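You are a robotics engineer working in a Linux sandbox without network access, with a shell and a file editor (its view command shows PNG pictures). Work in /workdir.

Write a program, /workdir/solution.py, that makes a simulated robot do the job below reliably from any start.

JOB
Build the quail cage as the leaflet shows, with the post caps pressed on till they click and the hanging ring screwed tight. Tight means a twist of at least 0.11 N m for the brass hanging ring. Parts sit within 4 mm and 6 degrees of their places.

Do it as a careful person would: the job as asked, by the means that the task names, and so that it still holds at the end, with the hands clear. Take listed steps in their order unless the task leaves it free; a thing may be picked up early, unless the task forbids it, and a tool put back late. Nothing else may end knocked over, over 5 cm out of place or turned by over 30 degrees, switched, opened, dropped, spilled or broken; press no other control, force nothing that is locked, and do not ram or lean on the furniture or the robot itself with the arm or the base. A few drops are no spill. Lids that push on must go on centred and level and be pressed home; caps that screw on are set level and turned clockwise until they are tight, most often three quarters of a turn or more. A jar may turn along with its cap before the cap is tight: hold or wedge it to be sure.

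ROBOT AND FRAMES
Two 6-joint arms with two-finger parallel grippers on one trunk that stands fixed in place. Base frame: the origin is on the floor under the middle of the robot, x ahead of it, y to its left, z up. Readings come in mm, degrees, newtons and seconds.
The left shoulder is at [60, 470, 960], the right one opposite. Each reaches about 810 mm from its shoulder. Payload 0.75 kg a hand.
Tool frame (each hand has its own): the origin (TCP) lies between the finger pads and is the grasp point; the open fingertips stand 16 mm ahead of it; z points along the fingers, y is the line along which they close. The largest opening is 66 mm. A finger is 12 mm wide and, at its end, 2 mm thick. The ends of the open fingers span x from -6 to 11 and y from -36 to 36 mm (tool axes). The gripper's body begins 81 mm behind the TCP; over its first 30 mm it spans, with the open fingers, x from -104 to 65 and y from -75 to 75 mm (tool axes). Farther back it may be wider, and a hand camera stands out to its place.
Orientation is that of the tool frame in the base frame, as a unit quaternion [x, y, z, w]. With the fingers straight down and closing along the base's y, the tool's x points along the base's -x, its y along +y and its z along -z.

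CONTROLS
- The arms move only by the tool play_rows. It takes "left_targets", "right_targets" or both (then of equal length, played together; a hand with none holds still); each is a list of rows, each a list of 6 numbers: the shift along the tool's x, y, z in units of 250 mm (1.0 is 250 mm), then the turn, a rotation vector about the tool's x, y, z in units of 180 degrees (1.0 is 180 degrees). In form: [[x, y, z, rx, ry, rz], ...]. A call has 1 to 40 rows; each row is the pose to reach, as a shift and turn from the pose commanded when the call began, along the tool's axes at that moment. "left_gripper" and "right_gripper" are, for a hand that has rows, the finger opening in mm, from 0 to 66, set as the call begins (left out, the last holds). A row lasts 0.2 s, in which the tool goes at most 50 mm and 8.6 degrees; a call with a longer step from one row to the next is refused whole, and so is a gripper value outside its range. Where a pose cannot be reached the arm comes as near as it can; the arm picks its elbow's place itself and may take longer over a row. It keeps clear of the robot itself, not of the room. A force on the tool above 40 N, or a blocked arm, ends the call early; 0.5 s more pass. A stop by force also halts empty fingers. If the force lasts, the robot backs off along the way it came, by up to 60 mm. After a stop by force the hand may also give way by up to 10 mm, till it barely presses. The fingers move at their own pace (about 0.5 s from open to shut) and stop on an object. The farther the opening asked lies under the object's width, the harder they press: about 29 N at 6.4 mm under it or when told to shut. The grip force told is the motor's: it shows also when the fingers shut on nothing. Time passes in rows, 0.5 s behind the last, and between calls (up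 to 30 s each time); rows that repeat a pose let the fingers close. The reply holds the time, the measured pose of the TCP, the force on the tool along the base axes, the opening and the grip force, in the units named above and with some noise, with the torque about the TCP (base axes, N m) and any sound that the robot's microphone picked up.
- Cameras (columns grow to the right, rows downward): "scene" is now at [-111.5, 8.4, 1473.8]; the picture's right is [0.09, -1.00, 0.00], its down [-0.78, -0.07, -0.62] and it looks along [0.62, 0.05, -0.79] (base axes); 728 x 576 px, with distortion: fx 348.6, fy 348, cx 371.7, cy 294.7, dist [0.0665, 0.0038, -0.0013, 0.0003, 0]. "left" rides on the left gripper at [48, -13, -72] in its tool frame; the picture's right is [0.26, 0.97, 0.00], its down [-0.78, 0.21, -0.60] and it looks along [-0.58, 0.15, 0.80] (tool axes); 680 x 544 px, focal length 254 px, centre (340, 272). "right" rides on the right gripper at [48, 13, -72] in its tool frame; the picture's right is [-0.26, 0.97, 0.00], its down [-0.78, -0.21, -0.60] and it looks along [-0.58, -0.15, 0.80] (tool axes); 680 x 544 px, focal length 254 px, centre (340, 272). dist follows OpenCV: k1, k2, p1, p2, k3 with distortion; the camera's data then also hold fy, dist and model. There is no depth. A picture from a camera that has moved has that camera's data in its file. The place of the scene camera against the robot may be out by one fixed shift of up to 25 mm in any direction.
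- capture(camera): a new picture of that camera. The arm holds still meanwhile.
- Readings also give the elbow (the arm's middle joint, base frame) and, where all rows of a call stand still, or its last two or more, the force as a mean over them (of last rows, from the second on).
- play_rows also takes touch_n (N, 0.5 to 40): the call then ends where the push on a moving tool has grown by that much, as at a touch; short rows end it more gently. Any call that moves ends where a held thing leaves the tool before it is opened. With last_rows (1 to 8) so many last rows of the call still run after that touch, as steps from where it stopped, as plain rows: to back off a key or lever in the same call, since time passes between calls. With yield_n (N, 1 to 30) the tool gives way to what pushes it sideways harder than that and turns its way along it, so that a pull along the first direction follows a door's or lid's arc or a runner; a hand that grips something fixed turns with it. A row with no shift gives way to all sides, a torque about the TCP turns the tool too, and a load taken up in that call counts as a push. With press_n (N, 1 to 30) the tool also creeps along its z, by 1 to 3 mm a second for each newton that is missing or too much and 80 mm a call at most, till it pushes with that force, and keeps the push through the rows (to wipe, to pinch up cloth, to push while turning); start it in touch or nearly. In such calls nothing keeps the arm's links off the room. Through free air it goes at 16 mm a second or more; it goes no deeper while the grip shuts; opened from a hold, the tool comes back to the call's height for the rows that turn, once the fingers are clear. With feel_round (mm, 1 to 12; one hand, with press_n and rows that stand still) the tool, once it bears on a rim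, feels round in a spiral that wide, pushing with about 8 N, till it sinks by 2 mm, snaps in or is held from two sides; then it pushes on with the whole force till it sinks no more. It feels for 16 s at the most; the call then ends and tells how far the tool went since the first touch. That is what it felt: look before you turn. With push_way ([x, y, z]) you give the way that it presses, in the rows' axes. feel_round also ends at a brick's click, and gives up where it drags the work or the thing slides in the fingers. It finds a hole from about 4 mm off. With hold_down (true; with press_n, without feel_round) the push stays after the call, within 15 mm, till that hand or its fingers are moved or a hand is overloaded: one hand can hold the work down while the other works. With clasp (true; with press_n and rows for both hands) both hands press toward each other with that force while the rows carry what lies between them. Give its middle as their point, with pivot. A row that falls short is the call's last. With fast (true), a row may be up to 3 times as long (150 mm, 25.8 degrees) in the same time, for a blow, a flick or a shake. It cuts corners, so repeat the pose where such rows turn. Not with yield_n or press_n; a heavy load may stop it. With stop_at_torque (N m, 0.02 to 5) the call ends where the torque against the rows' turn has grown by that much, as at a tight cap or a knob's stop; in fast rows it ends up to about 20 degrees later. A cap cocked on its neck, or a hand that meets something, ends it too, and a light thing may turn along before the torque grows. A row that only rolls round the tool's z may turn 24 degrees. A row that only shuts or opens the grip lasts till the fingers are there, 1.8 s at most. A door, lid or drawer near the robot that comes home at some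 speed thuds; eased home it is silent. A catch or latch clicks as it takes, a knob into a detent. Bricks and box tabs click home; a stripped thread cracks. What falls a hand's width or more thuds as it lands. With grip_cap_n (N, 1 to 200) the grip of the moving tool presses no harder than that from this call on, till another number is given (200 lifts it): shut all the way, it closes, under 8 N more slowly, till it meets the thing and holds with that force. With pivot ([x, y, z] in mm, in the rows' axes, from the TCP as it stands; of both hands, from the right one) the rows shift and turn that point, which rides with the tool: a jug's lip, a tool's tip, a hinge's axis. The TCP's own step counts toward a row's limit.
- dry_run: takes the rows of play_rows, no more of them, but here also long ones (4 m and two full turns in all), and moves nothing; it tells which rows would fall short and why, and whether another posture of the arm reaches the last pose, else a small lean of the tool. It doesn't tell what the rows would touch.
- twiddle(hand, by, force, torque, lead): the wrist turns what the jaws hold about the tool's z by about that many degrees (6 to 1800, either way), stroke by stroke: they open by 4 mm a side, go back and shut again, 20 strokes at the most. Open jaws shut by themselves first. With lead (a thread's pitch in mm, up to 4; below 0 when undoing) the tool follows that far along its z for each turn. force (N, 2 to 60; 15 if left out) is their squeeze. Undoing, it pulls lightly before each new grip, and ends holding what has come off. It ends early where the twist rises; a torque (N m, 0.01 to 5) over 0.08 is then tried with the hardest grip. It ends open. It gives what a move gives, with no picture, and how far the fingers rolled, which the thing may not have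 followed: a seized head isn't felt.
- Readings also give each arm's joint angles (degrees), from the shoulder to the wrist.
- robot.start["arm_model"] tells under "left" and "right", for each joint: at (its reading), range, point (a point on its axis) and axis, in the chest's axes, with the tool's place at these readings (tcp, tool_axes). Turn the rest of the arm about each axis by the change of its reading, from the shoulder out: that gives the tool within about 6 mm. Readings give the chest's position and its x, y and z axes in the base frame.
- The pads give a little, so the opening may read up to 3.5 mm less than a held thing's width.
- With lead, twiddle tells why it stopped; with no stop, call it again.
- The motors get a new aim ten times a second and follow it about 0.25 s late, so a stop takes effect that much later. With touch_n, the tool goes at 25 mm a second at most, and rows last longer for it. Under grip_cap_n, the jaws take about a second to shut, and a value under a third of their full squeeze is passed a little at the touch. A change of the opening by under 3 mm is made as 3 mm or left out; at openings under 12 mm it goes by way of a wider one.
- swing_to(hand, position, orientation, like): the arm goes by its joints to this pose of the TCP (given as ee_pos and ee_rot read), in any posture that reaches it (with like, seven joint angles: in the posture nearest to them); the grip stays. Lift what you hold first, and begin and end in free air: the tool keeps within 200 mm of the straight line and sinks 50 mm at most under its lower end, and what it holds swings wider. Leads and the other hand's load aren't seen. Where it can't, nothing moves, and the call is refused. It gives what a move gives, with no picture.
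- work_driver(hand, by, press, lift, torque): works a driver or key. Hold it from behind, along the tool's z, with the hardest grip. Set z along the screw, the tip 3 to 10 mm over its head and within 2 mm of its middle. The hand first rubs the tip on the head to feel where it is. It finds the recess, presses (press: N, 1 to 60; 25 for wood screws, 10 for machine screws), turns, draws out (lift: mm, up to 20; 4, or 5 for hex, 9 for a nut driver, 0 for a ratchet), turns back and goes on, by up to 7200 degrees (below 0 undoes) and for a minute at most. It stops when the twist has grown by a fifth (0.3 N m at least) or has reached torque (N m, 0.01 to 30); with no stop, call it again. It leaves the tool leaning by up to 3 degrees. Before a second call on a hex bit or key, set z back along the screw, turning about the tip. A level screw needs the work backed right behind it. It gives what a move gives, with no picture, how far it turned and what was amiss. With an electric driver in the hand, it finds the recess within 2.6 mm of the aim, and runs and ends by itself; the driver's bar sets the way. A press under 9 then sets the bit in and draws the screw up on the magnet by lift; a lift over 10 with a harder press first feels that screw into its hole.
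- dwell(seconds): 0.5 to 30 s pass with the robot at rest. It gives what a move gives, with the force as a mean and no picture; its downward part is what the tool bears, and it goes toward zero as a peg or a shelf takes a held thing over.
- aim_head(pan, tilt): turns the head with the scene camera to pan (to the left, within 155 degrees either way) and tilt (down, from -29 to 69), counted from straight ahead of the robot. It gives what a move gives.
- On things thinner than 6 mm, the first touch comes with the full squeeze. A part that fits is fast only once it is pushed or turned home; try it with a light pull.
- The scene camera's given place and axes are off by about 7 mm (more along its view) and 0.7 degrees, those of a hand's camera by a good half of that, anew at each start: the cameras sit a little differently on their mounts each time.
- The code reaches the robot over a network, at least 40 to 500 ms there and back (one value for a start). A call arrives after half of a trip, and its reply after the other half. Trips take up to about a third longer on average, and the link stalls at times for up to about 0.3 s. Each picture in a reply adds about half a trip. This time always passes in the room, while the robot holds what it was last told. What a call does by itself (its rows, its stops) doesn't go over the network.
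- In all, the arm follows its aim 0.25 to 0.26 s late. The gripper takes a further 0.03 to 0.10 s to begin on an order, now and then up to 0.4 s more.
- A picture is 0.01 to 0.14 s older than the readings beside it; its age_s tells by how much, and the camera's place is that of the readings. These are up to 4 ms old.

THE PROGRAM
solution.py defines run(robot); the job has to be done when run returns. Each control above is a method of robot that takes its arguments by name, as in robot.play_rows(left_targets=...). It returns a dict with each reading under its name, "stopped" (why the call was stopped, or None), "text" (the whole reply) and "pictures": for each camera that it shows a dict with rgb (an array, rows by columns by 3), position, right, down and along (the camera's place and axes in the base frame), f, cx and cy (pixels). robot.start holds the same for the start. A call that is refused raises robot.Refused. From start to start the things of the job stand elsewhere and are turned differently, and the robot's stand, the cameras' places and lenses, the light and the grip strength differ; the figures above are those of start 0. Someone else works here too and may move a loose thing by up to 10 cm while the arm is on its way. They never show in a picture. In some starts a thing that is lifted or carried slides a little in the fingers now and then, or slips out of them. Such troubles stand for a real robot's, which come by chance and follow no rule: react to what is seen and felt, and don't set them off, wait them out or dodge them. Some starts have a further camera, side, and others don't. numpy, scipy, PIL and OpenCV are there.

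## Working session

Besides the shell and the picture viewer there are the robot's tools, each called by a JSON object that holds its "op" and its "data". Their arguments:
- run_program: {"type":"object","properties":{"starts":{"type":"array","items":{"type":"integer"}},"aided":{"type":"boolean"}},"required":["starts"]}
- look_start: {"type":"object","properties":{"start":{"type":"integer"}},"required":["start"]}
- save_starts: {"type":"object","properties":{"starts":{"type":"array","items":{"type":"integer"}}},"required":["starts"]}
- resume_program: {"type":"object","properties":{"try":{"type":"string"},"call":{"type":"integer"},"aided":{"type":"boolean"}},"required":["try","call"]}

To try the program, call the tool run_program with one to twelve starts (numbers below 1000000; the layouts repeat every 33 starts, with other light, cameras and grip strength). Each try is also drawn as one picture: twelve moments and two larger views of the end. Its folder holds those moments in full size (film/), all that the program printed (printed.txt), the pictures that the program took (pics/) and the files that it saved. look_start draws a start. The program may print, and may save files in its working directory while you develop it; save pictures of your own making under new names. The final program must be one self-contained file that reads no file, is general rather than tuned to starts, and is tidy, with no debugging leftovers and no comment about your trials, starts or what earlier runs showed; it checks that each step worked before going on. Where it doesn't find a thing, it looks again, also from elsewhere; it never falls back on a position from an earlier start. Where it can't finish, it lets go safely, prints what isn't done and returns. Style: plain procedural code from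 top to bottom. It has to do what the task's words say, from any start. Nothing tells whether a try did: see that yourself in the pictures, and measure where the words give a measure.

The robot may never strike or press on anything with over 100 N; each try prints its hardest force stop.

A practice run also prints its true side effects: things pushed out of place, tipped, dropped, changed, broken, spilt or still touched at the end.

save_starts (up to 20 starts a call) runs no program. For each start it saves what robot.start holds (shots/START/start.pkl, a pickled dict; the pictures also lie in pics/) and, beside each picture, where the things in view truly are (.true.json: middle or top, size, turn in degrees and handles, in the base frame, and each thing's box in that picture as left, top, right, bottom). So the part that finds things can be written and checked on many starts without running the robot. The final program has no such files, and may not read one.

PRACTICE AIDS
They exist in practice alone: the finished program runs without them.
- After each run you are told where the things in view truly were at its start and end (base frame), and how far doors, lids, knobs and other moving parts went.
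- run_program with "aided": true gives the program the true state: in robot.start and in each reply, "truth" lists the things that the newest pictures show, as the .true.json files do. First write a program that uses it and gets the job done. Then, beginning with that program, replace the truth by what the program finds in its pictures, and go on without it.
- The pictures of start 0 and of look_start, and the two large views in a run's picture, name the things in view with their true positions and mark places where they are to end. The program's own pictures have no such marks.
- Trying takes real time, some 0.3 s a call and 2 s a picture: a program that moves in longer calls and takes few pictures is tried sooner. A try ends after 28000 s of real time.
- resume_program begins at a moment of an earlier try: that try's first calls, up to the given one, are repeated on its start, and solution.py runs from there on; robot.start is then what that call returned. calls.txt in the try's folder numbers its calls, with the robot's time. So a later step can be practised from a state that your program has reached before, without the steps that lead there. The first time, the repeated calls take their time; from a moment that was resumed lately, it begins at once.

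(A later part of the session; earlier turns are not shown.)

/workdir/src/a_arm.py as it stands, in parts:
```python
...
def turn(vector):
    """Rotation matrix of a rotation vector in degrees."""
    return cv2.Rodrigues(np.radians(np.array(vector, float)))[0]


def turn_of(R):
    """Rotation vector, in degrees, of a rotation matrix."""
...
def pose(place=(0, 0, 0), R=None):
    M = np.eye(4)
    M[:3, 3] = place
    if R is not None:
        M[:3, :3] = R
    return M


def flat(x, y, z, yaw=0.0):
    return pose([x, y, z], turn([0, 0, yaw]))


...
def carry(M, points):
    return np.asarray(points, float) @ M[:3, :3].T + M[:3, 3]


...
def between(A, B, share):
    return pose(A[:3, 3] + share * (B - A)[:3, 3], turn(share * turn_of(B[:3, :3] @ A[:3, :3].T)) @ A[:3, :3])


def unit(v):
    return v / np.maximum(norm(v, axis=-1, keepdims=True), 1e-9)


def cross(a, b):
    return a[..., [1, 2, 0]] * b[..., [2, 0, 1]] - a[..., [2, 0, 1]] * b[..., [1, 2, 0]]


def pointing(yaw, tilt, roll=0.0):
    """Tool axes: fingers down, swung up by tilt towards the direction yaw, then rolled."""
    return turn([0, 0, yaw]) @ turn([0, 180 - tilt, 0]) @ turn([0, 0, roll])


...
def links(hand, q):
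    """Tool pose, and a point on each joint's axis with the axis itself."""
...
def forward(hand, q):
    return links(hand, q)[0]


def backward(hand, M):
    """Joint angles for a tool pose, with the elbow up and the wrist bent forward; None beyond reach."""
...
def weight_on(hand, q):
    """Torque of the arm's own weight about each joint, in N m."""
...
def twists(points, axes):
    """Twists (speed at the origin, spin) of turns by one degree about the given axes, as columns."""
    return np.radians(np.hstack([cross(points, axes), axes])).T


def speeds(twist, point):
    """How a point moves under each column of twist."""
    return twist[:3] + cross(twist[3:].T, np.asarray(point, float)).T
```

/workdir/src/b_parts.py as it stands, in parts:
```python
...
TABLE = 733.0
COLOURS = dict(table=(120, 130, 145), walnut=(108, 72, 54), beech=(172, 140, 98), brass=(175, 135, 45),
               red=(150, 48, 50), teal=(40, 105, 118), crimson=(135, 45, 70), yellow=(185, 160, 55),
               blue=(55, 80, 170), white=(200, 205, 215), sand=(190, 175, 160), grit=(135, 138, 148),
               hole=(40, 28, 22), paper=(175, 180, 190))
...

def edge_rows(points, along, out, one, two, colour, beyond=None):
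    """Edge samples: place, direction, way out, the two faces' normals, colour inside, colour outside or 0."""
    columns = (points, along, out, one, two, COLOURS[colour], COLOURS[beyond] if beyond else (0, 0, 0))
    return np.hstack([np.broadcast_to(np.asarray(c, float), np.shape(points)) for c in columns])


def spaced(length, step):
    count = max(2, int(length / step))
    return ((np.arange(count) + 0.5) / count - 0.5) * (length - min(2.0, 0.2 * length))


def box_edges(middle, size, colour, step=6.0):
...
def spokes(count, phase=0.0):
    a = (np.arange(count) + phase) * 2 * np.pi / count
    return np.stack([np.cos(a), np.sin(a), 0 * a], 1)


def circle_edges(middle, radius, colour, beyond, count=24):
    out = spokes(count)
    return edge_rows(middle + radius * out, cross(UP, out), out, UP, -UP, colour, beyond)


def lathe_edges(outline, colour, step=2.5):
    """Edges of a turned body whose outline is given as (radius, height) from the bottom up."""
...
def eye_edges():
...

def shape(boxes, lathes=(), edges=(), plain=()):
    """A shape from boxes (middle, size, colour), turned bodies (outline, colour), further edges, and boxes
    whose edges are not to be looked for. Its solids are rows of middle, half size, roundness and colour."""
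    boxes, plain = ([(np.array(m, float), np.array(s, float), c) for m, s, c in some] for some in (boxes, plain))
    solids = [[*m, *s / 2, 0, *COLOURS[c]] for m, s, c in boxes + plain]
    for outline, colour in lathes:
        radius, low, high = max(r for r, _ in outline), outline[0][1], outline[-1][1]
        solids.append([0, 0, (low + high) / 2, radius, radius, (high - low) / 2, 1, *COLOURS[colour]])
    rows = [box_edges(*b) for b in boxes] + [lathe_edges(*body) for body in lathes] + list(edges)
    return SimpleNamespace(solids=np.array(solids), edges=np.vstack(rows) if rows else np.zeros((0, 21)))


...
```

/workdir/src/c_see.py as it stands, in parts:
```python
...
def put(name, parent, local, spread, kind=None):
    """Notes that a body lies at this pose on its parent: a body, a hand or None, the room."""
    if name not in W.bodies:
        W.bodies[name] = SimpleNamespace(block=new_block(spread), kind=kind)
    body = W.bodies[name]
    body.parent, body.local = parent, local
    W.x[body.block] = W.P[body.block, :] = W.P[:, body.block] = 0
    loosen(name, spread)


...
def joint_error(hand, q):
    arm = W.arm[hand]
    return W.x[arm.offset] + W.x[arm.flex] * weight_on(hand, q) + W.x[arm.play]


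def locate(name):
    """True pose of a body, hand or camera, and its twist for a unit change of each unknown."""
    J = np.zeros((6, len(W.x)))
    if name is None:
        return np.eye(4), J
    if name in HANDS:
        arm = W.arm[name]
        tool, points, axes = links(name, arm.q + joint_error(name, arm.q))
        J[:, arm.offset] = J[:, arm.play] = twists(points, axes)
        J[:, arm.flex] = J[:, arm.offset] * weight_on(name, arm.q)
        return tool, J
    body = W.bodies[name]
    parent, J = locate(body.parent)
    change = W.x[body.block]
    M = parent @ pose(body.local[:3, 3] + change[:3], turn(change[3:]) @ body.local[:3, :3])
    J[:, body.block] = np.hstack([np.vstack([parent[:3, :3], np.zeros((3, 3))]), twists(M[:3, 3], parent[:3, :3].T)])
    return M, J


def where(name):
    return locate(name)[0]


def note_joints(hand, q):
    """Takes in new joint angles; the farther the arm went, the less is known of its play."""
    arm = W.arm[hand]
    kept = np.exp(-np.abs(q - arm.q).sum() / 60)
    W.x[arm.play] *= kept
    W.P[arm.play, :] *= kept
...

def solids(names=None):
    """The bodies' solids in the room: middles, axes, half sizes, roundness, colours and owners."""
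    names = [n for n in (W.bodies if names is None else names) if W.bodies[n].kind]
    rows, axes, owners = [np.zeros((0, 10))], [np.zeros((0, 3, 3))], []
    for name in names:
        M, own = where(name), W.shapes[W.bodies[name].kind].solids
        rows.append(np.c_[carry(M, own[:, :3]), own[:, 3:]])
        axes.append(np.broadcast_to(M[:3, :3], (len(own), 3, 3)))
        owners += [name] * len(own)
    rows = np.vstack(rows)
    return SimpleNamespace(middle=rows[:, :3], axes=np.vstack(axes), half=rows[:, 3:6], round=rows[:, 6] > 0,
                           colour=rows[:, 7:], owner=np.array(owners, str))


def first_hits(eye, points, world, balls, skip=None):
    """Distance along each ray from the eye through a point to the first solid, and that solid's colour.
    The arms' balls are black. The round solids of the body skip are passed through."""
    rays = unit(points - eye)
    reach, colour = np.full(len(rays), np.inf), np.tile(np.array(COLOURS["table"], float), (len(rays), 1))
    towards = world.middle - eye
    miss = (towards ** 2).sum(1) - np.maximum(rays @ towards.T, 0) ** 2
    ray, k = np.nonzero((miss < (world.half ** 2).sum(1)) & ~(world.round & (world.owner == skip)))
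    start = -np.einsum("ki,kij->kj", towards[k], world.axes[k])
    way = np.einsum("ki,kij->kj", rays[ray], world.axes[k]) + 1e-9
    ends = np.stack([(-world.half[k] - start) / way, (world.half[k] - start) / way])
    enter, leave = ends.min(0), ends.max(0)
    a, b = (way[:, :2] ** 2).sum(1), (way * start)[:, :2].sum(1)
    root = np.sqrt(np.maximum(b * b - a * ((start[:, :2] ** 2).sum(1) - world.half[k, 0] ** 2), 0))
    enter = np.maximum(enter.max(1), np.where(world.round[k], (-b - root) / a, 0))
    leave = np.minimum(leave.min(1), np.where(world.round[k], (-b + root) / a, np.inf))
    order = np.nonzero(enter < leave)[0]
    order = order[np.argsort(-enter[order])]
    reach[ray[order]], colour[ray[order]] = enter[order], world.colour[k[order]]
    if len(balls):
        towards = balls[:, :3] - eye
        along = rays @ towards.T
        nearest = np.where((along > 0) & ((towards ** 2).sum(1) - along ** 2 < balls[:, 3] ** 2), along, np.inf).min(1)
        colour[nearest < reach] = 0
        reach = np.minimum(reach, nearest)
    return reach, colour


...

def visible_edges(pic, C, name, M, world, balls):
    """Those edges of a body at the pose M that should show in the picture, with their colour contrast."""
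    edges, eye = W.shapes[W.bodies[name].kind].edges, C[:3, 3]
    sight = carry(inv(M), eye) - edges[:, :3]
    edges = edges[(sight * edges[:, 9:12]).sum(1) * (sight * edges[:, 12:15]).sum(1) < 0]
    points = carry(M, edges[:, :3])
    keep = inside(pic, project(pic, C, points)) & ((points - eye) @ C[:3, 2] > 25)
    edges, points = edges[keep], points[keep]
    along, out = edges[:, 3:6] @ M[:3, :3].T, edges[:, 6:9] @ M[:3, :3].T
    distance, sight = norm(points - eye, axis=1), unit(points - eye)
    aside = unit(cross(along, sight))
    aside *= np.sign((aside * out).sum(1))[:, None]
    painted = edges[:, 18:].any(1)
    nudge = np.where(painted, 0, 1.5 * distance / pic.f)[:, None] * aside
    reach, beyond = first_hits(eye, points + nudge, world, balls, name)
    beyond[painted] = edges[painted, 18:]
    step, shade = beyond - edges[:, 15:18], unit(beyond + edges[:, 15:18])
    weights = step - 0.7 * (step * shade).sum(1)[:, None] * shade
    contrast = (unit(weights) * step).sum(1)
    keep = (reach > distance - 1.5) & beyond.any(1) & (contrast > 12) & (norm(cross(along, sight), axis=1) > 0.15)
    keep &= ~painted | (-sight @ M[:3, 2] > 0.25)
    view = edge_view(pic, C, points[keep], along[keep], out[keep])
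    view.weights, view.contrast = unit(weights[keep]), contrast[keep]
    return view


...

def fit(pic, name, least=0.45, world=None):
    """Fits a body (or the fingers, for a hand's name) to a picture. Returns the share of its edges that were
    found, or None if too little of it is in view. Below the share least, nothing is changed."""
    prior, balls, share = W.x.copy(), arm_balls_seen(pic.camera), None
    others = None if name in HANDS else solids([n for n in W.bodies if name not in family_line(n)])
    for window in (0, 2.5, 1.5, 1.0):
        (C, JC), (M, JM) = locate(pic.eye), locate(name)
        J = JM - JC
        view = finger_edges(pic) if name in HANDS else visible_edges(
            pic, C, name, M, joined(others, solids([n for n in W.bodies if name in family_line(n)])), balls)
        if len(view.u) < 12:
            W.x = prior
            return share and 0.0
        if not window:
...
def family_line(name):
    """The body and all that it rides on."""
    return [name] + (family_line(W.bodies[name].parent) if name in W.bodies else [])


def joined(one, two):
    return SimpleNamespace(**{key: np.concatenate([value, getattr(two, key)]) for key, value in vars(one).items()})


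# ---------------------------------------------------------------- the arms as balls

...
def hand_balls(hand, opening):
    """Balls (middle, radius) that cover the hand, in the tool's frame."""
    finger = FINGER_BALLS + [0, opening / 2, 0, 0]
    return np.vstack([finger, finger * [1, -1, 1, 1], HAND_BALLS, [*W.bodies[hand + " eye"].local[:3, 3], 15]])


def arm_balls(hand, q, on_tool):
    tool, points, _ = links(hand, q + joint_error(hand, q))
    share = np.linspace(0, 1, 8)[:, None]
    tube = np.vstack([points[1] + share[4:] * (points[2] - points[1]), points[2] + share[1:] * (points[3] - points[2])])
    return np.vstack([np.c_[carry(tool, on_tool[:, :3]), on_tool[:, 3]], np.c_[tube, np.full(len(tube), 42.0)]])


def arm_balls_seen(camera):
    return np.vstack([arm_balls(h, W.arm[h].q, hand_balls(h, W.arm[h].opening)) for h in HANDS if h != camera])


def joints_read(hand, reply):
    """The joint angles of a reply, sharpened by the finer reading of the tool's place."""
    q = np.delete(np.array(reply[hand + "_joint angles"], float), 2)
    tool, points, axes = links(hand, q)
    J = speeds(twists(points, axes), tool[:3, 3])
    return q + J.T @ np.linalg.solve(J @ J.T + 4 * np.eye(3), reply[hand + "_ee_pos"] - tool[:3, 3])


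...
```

```bash
cd /workdir; python3 - <<'E'
s=open('src/b_parts.py').read()
head=s[:s.index('COLOURS =')]
mid=s[s.index('def edge_rows'):s.index('def shape(')]
consts='''COLOURS = dict(table=(120, 130, 145), walnut=(108, 75, 58), ebony=(64, 46, 37), beech=(165, 138, 102),
               rack=(125, 104, 78), brass=(160, 122, 42), red=(145, 52, 55), teal=(48, 108, 120),
               crimson=(120, 52, 68), yellow=(175, 152, 62), blue=(60, 82, 160), white=(190, 197, 208),
               sand=(195, 178, 150), grit=(135, 138, 148), hole=(45, 32, 25), paper=(175, 180, 190),
               metal=(55, 57, 68))
FLOOR, WELL_DEPTH = 30.0, 12.0
WELLS = {"dish": (0.0, 34.0, 28.6), "blue": (36.0, -40.0, 21.6), "yellow": (-36.0, -40.0, 21.6)}  # x, y, radius
CUP_RADIUS = {"dish": 28.0, "blue": 21.0, "yellow": 21.0}
CORNER, TENON, POST_TOP, PEG_TOP = 85.0, 14.0, 140.0, 163.0  # a post's heights count from the top of its tenon
PANEL_HEIGHT = {"wall": 139.0, "gate": 46.0, "door": 92.0}
ROOF_PLATE, KNOB_TOP, STUD_TOP = 8.0, 72.0, 84.0
CAP_OUTLINE = [(9.7, 0), (9.7, 13), (10.8, 16.5), (9.3, 22), (0.8, 31.5)]  # radius, height
BARREL, EYE_MIDDLE, EYE, WIRE = (11.0, 20.0), 35.0, 14.0, 3.2
QUARTERS = [np.array([x, y, 0.0]) for x, y in ((1, 1), (-1, 1), (-1, -1), (1, -1))]
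POST_SLOTS = [flat(395 + 65 * k, -180, 20) for k in range(4)]  # on the racks, whose frame lies on the table
PANEL_SLOTS = [flat(360 + 60 * k, 260, 6, 90) for k in range(5)]


'''
tail='''def shape(boxes=(), lathes=(), marks=(), plain=(), drums=(), bars=()):
    """A shape from boxes (middle, size, colour), turned bodies (outline, colour) and further edges. Of plain
    boxes and drums no edges are looked for, and bars are boxes that can be seen through. The shape's solids are
    rows of middle, half size, roundness, opacity and colour."""
    solids = [[*m, *np.divide(s, 2), 0, opaque, *COLOURS[c]]
              for some, opaque in ((boxes, 1), (plain, 1), (bars, 0)) for m, s, c in some]
    for outline, colour in [*lathes, *drums]:
        radius, low, high = max(r for r, _ in outline), outline[0][1], outline[-1][1]
        solids.append([0, 0, (low + high) / 2, radius, radius, (high - low) / 2, 1, 1, *COLOURS[colour]])
    rows = [box_edges(np.array(m, float), np.array(s, float), c) for m, s, c in boxes]
    rows += [lathe_edges(*body) for body in lathes] + list(marks)
    return SimpleNamespace(solids=np.array(solids), edges=np.vstack(rows + [np.zeros((0, 21))]))


def make_shapes():
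    shapes = {}
    marks = [circle_edges([x, y, 0], r, "hole", "walnut") for x, y, r in WELLS.values()]
    for corner in QUARTERS:
        for out in spokes(4):
            points = CORNER * corner + 7.1 * out + spaced(12, 3.5)[:, None] * cross(UP, out)
            marks.append(edge_rows(points, cross(UP, out), out, UP, -UP, "hole", "walnut"))
    shapes["floor"] = shape([((0, 0, -FLOOR / 2), (210, 210, FLOOR), "walnut")], marks=marks)
    for name, colour, filling in (("dish", "white", "sand"), ("blue", "blue", "grit"), ("yellow", "yellow", None)):
        r = CUP_RADIUS[name]
        rim = [circle_edges(32 * UP, r - 3, filling, colour)] if filling else []
        shapes[name] = shape(lathes=[([(r, 0), (r, 32)], colour)], marks=rim)
    shapes["post"] = shape([((0, 0, POST_TOP / 2), (22, 22, POST_TOP), "ebony")],
                           [([(4.8, POST_TOP), (4.8, PEG_TOP - 3.5), (2.5, PEG_TOP)], "beech")],
                           plain=[((0, 0, -TENON / 2), (13, 13, TENON), "beech")])
    for name, colour in (("wall", "beech"), ("gate", "red"), ("door", "teal")):
        h = PANEL_HEIGHT[name]
        shapes[name] = shape([((0, 0, z), (156, 6, 12), colour) for z in (6, h - 6)]
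                             + [((x, 0, h / 2), (12, 6, h - 24), colour) for x in (-72, 72)],
                             bars=[((0, 0, h / 2), (132, 3, h - 24), "beech")])
    shapes["roof"] = shape([((0, 0, ROOF_PLATE / 2), (200, 200, ROOF_PLATE), "walnut")],
                           [([(12.5, 48), (12.5, KNOB_TOP)], "walnut"), ([(2.7, KNOB_TOP), (2.7, STUD_TOP)], "brass")],
                           [circle_edges(CORNER * c + ROOF_PLATE * UP, 5.5, "hole", "walnut", 12) for c in QUARTERS],
                           drums=[([(r, ROOF_PLATE), (r, z)], "crimson") for r, z in ((67, 22), (54, 36), (36, 47))])
    shapes["cap"] = shape(lathes=[(CAP_OUTLINE, "brass")])
    shapes["ring"] = shape(lathes=[([(BARREL[0], 0), BARREL], "brass")], marks=[eye_edges()],
                           bars=[((0, 0, EYE_MIDDLE), (2 * (EYE + WIRE), 2 * WIRE, 2 * (EYE + WIRE)), "brass")])
    blocks = [((slot[0, 3] + x, 260 + y, 20), (6, 18, 28), "rack") for slot in PANEL_SLOTS for x in (-7, 7)
              for y in (-70, 70)]
    shapes["racks"] = shape([((492.5, -180, 10), (255, 40, 20), "rack")]
                            + [((480, 260 + y, 3), (300, 18, 6), "rack") for y in (-70, 70)], plain=blocks)
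    shapes["leaflet"] = shape(plain=[((10, 0, 142), (20, 430, 284), "paper")])
    shapes["trunk"] = shape(plain=[((0, 0, 790), (370, 1200, 100), "metal")]
                            + [((40, y, 900), (220, 200, 200), "metal") for y in (-470, 470)])
    return shapes


'''
open('src/b_parts.py','w').write(head+consts+mid+tail)
s=open('src/c_see.py').read()
a=s.index('def solids(');b=s.index('def first_hits')
s=s[:a]+'''def solids(without=None, moved=None):
    """The solids in the room but for a body and what rides on it; moved gives other poses for some bodies."""
    rows, axes, owners = [], [], []
    for name, body in W.bodies.items():
        if body.kind and without not in family_line(name):
            M, own = (moved[name] if name in (moved or ()) else where(name)), W.shapes[body.kind].solids
            rows.append(np.c_[carry(M, own[:, :3]), own[:, 3:]])
            axes.append(np.broadcast_to(M[:3, :3], (len(own), 3, 3)))
            owners += [name] * len(own)
    rows = np.vstack(rows)
    return SimpleNamespace(middle=rows[:, :3], axes=np.vstack(axes), half=rows[:, 3:6], round=rows[:, 6] > 0,
                           opaque=rows[:, 7] > 0, colour=rows[:, 8:], owner=np.array(owners))


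'''+s[b:]
s=s.replace("& ~(world.round & (world.owner == skip)))","& world.opaque & ~(world.round & (world.owner == skip)))")
s=s.replace('''    others = None if name in HANDS else solids([n for n in W.bodies if name not in family_line(n)])
''','')
s=s.replace('''visible_edges(
            pic, C, name, M, joined(others, solids([n for n in W.bodies if name in family_line(n)])), balls)''','visible_edges(pic, C, name, M, solids(), balls)')
a=s.index('def joined');b=s.index('# ---------------------------------------------------------------- the arms as balls')
s=s[:a]+s[b:]
s=s.replace("def fit(pic, name, least=0.45, world=None):","def fit(pic, name, least=0.45):")
s=s.replace('''def where(name):
    return locate(name)[0]
''','''def where(name):
    if name is None:
        return np.eye(4)
    if name in HANDS:
        return forward(name, angles(name))
    body = W.bodies[name]
    change = W.x[body.block]
    return where(body.parent) @ pose(body.local[:3, 3] + change[:3], turn(change[3:]) @ body.local[:3, :3])
''')
s=s.replace('''def locate(name):''','''def angles(hand):
    """The true joint angles, as far as they are known."""
    return W.arm[hand].q + joint_error(hand, W.arm[hand].q)


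def locate(name):''')
s=s.replace("links(name, arm.q + joint_error(name, arm.q))","links(name, angles(name))")
s=s.replace('''    body = W.bodies[name]
    parent, J = locate(body.parent)
    change = W.x[body.block]
    M = parent @ pose(body.local[:3, 3] + change[:3], turn(change[3:]) @ body.local[:3, :3])
''','''    body, M = W.bodies[name], where(name)
    parent, J = locate(body.parent)
''')
s=s.replace("tool, points, _ = links(hand, q + joint_error(hand, q))","tool, points, _ = links(hand, q)")
s=s.replace("arm_balls(h, W.arm[h].q, hand","arm_balls(h, angles(h), hand")
s=s[:s.index('def joints_read')].rstrip()+'\n\n\n'
open('src/c_see.py','w').write(s)
E
cat > src/d_move.py <<'E'
# ---------------------------------------------------------------- driving the joints

LAG_LOAD = np.array([[0, 0.30, 0.25, 0.3, 0.5, 0], [0, 0.30, 0.25, 0.3, 0.5, 0]])  # by the joint's way: down, up
LAG = np.array([[0.2, 0.4, 0.3, 0.35, 0.7, 0.3], [-0.2, -0.3, -0.7, -0.35, -0.1, -0.3]])
STILL = np.array([0.025, 0.04, 0.04, 0.1, 0.1, 0.15])  # smaller turns of a joint are not tried
EVERY = np.arange(6)


class Trouble(Exception):
    """A step did not work."""


def joints_read(hand, reply):
    """The joint angles of a reply, sharpened by the finer reading of the tool's place."""
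    q = np.delete(np.array(reply[hand + "_joint angles"], float), 2)
    tool, points, axes = links(hand, q)
    J = speeds(twists(points, axes), tool[:3, 3])
    return q + J.T @ np.linalg.solve(J @ J.T + 4 * np.eye(3), reply[hand + "_ee_pos"] - tool[:3, 3])


def order(control, **arguments):
    """Calls a control of the robot and takes in the readings."""
    try:
        W.reply = getattr(W.robot, control)(**arguments)
    except W.robot.Refused as refusal:
        raise Trouble(f"{control} was refused: {refusal}") from refusal
    for hand in HANDS:
        note_joints(hand, joints_read(hand, W.reply))
        W.arm[hand].opening = W.reply[hand + "_opening"]
    return W.reply


def reach(hand, M):
    """Joint angles for a tool pose, or None if there are none within the limits."""
    q = backward(hand, M)
    return q if q is not None and (q > JOINT_LOW).all() and (q < JOINT_HIGH).all() else None


def lag(hand, q, way):
    """By how much the joints come to rest beside their aim when they last went this way (0 down, 1 up)."""
    load = weight_on(hand, q)
    return W.arm[hand].lag[way, EVERY] + np.where(way == (load > 0), 0.0, LAG_LOAD[0]) * load


def effort(hand, path):
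    """For each leg of a joint path, the share of a row's longest step that it takes."""
    tools = np.array([forward(hand, q) for q in path])
    shift = norm(np.diff(tools[:, :3, 3], axis=0), axis=1)
    swing = np.degrees(norm(np.diff(tools[:, :3, :3], axis=0), axis=(1, 2)) / 2 ** 0.5)
    return np.max([shift / 48, swing / 8.3, np.abs(np.diff(path, axis=0)).max(1) / 12], axis=0)


def play(hand, aims, opening=None, **options):
    """Plays joint aims as rows. Returns False if the robot stopped before their end."""
    arm, tools = W.arm[hand], []
    for last, aim, share in zip([arm.aim, *aims], aims, effort(hand, [arm.aim, *aims])):
        count = int(share) + 1
        tools += [last + (aim - last) * k / count for k in range(1, count + 1)]
    if opening is not None:
        options[hand + "_gripper"] = float(opening)
    for start in range(0, len(tools), 20):
        steps = [inv(forward(hand, arm.aim)) @ forward(hand, q) for q in tools[start:start + 20]]
        rows = [[*map(float, M[:3, 3] / 250), *map(float, turn_of(M[:3, :3]) / 180)] for M in steps]
        reply = order("play_rows", **{hand + "_targets": rows}, **options)
        arm.aim = tools[start + len(steps) - 1]
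        if reply["stopped"]:
            arm.aim, arm.anchored = arm.q.copy(), False
            return False
    return True


def drive(hand, path, pace=0.85, opening=None, free=True):
    """Follows a path of true joint angles, aiming ahead by the lag. In free air the lag is learnt."""
    arm, path = W.arm[hand], np.array([angles(hand), *path])
    along = np.r_[0, np.cumsum(effort(hand, path) + 1e-9)]
    count = int(along[-1] / pace + min(2.0, 4 * along[-1])) + 1
    tempo = np.minimum(np.minimum(np.arange(1, count + 1), np.arange(count, 0, -1)), 3)
    marks = along[-1] * np.cumsum(tempo) / tempo.sum()
    before, last, aim, way, aims = arm.q, arm.q, arm.aim, arm.way, []
    for q in np.array([np.interp(marks, along, column) for column in path.T]).T:
        wanted = q - joint_error(hand, q)
        moving = np.abs(wanted - last) > STILL
        way, last = np.where(moving, wanted > last, way), np.where(moving, wanted, last)
        aim = np.where(moving, wanted - lag(hand, wanted, way), aim)
        aims.append(aim)
    arm.way = way
    if not play(hand, aims + [aim], opening):
        raise Trouble(f"the {hand} arm was stopped: {W.reply['stopped']}")
    if free:
        surprise = np.clip(arm.q - arm.aim - lag(hand, arm.q, way), -0.6, 0.6)
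        arm.lag[way, EVERY] += np.where(last != before, 0.6 * surprise, 0)


def anchor(hand):
    """Makes the robot's aim known again; rows count from it."""
    arm = W.arm[hand]
    tool = forward(hand, arm.q)
    angle = np.radians(turn_of(tool[:3, :3]))
    quaternion = [*(np.sin(norm(angle) / 2) * unit(angle)), np.cos(norm(angle) / 2)]
    arm.aim, arm.anchored = arm.q.copy(), True
    order("swing_to", hand=hand, position=tool[:3, 3].tolist(), orientation=list(map(float, quaternion)),
          like=np.insert(arm.q, 2, 0).tolist())


def set_fingers(hand, opening):
    if not play(hand, [W.arm[hand].aim] * 2, opening):
        raise Trouble(f"the {hand} fingers were stopped: {W.reply['stopped']}")


def line(hand, start, end):
    """Joint angles along a straight way of the tool, or None if it leaves the arm's reach."""
    count = int(norm((end - start)[:3, 3]) / 12 + norm(turn_of(end[:3, :3] @ start[:3, :3].T)) / 5) + 1
    path = [backward(hand, between(start, end, k / count)) for k in range(1, count + 1)]
    if any(q is None or (q < JOINT_LOW - 6).any() or (q > JOINT_HIGH + 4).any() for q in path):
        return None
    return path


def slide(hand, end, pace=0.3, opening=None, free=True):
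    path = line(hand, where(hand), end)
    if path is None:
        raise Trouble(f"the {hand} arm does not reach far enough")
    drive(hand, path, pace, opening, free)


def settle(hand, end, points, tolerance, tries=5):
    """Moves the tool to a pose until the points that it carries (tool frame) are level with their places."""
    for _ in range(tries):
        miss = carry(where(hand), points) - carry(end, points)
        if norm(miss * [1, 1, 0.4], axis=1).max() < tolerance:
            return
        slide(hand, end)


# ---------------------------------------------------------------- keeping clear

def gaps(world, balls):
    """Gap between each ball and the nearest solid or the table."""
    offset = balls[:, None, :3] - world.middle
    ball, k = np.nonzero(norm(offset, axis=2) < norm(world.half, axis=1) + balls[:, 3:] + 25)
    local = np.einsum("ni,nij->nj", offset[ball, k], world.axes[k])
    beyond, round_ = np.abs(local) - world.half[k], world.round[k]
    beyond[round_, 0], beyond[round_, 1] = norm(local[round_, :2], axis=1) - world.half[k[round_], 0], -1e3
    least = balls[:, 2] - TABLE
    np.minimum.at(least, ball, norm(np.maximum(beyond, 0), axis=1) + np.minimum(beyond.max(1), 0))
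    return least - balls[:, 3]


def ball_gap(some, others):
    return (norm(some[:, None, :3] - others[:, :3], axis=2) - some[:, 3:] - others[:, 3]).min()


def tool_balls(hand, opening=None, loaded=True):
    """Balls round the hand and what it holds, in the tool's frame."""
    arm = W.arm[hand]
    balls = hand_balls(hand, arm.opening if opening is None else opening)
    if arm.held and loaded:
        points = W.shapes[W.bodies[arm.held].kind].edges[:, :3]
        points = points[np.unique(np.round(points / 18), axis=0, return_index=True)[1]]
        balls = np.vstack([balls, np.c_[carry(inv(where(hand)) @ where(arm.held), points), np.full(len(points), 3)]])
    return balls


def room(hand, q, on_tool, world, other=None):
    """The arm's least gap to the things and to the other arm's balls. Big balls need more room than small ones."""
    balls = arm_balls(hand, q, on_tool)
    balls[:, 3] *= 1.12
    gap = min(gaps(world, balls).min(), 25.0)
    return gap if other is None else min(gap, ball_gap(balls, other) - 12)


def other_balls(hand):
    other = OTHER[hand]
    return arm_balls(other, angles(other), tool_balls(other))


def strain(q):
    """Grows as the joints near their limits."""
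    return np.square(np.maximum(1 - np.minimum(q - JOINT_LOW, JOINT_HIGH - q) / [20, 20, 30, 60, 30, 45], 0)).sum()


def sweep(hand, corners, upright):
    """A dense joint path through these postures. The tool's axis upright (tool frame) keeps pointing up."""
    path = []
    for a, b in zip(corners, corners[1:]):
        count = int((np.abs(b - a) / [2, 2, 2, 5, 5, 7]).max()) + 1
        for k in range(1, count + 1):
            q = a + (b - a) * k / count
            if upright is not None and k < count:
                tool = forward(hand, q)
                lean = cross(tool[:3, :3] @ upright, UP)
                R = turn(np.degrees(np.arcsin(min(norm(lean), 1))) * unit(lean)) @ tool[:3, :3]
                q = reach(hand, pose(tool[:3, 3] + WRIST * (R[:, 2] - tool[:3, 2]), R))
                if q is None or np.abs(q - (path or [a])[-1]).max() > 25:
                    return None
            path.append(q)
    return path


def detours(hand, q, upright):
    """Postures near q, from which the hand has more room: raised and drawn towards the shoulder."""
    tool = forward(hand, q)
    inward = unit((SHOULDER[hand] - tool[:3, 3]) * [1, 1, 0])
    found = [reach(hand, pose(up * UP + back * inward) @ tool)
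             for up, back in ((50, 0), (50, 40), (110, 0), (110, 50), (180, 40), (180, 110), (260, 130), (20, 100))]
    if upright is None:
        found += [q - [0, rise, 0, 0, 0, 0] for rise in (10, 22, 35) if q[1] - rise > JOINT_LOW[1]]
    return [p for p in found if p is not None]


def route(hand, goal, opening=None):
    """A clear joint path to the goal, or None."""
    arm, start = W.arm[hand], angles(hand)
    world, other = solids(without=hand), other_balls(hand)
    on_tool = tool_balls(hand, max(arm.opening, opening or 0))
    upright = where(hand)[2, :3] if arm.held and W.bodies[arm.held].kind not in ("cap", "ring") else None
    ends = [(forward(hand, q)[:3, 3], min(room(hand, q, on_tool, world, other), 16) - 1) for q in (start, goal)]
    known = {}

    def clear(a, b):
        key = a.tobytes() + b.tobytes()
        if key not in known:
            path = sweep(hand, [a, b], upright)
            for k in W.dice.permutation(len(path or ())):
                place = forward(hand, path[k])[:3, 3]
                needed = min([15] + [gap + 0.15 * norm(place - end) for end, gap in ends])
                if room(hand, path[k], on_tool, world, other) < needed:
                    path = None
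                    break
            known[key] = path
        return known[key]

    ways = [[a, b] for a in [start] + detours(hand, start, upright) for b in [goal] + detours(hand, goal, upright)]
    ways.sort(key=lambda way: effort(hand, [start, *way, goal]).sum())
    for way in ways + [[a, (a + b) / 2 + W.dice.normal(size=6) * [20, 15, 15, 25, 20, 25] - [0, 15, 0, 0, 0, 0], b]
                       for a, b in ways]:
        corners = [start, *way, goal]
        if all((q > JOINT_LOW - 6).all() and (q < JOINT_HIGH + 4).all() for q in way) and all(
                clear(a, b) for a, b in zip(corners, corners[1:])):
            return [q for a, b in zip(corners, corners[1:]) for q in clear(a, b)]
    return None


def park(hand):
    """Takes an empty hand out of the way, high up on its own side."""
    goal = reach(hand, pose([330, -SENSE[hand] * 470, 1080], pointing(0, 15)))
    path = route(hand, goal)
    if path is None:
        raise Trouble(f"the {hand} arm finds no way back")
    drive(hand, path)


def travel(hand, goal, opening=None):
    """Takes the arm to a posture along a clear way, sending the other arm off if it must."""
    path = route(hand, goal, opening)
    if path is None and not W.arm[OTHER[hand]].held:
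        park(OTHER[hand])
        path = route(hand, goal, opening)
    if path is None:
        raise Trouble(f"the {hand} arm finds no clear way")
    drive(hand, path, 0.55 if W.arm[hand].held else 0.85, opening)
    if not W.arm[hand].anchored and not W.arm[hand].held:
        anchor(hand)


E
sed -i 's/^LAG_LOAD = .*/LAG_LOAD = np.array([0, 0.26, 0.2, 0.3, 0.3, 0])  # degrees for each N m that a joint lifts/; s/LAG_LOAD\[0\]/LAG_LOAD/; s/^LAG = \(.*\)$/LAG = \1  # going down, up/' src/d_move.py
python3 - <<'E'
import pickle,sys
exec(open('/workdir/dev/off.py').read())
print(weight_on('left',np.array([27,0.6,98,0,81,27.])),weight_on('left',np.array([27,40,50,0,61,27.])))
E
ls runs/007_start2; cat dev/e4.py | head -50
```

```text
[0.   4.71 3.46 0.03 0.06 0.  ] [0.   8.56 3.81 0.03 0.37 0.01]
calls.txt
film
film.png
log.pkl
pics
printed.txt
solution.py
def one(h,q,tag,n=1,**kw):
    M=fk(h,q);D=np.linalg.inv(S['cmd'][h])@M
    rows=[list(np.r_[D[:3,3]/250,Rot.from_matrix(D[:3,:3]).as_rotvec()/np.pi])]*n
    r=S['robot'].play_rows(**{h+'_targets':rows},**kw);S['cmd'][h]=M;note(r,tag);return r
def run(robot):
    _dog(600)
    init(robot);h='left'
    try:
        go(h,[380,540,1050],ori(10,30))
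        q0=ik(h,S['cmd'][h])[0];print(q0)
        for t in (.5,.5,1,2,4): note(robot.dwell(seconds=t),'dw')
        for k in list(range(1,9))+list(range(7,-9,-1))+list(range(-7,1)):
            one(h,q0+k*np.array([.15,.4,.3,.3,.2,.3]),'st')
        one(h,q0+[2,-3,3,3,3,3],'big')
        for t in (.5,.5,1,2,4): note(robot.dwell(seconds=t),'dw')
        one(h,q0,'big')
        for t in (1,1,1,1): one(h,q0,'rep')
        go(h,[400,600,780],ori(20,20),grip=0)
        for z in (770,760,755,750,745,740,735,730,725,720,715,710,720,730,740,750,760,770,780): go(h,[400,600,z],ori(20,20),hold=0)
        r=go(h,[400,600,700],ori(20,20),step=5,hold=0,touch_n=5);print(r['text'])
        r=note(robot.play_rows(left_targets=[[0]*6]),'zero')
        r=note(robot.play_rows(left_targets=[[0,0,-.1,0,0,0]]),'up')
        r=note(robot.play_rows(left_targets=[[0,0,.02*k,0,0,0] for k in range(1,30)]),'ram');print(r['text'])
        r=note(robot.play_rows(left_targets=[[0]*6]),'zero')
        r=note(robot.play_rows(left_targets=[[0,0,-.1,0,0,0]]),'up')
    finally: save()
```

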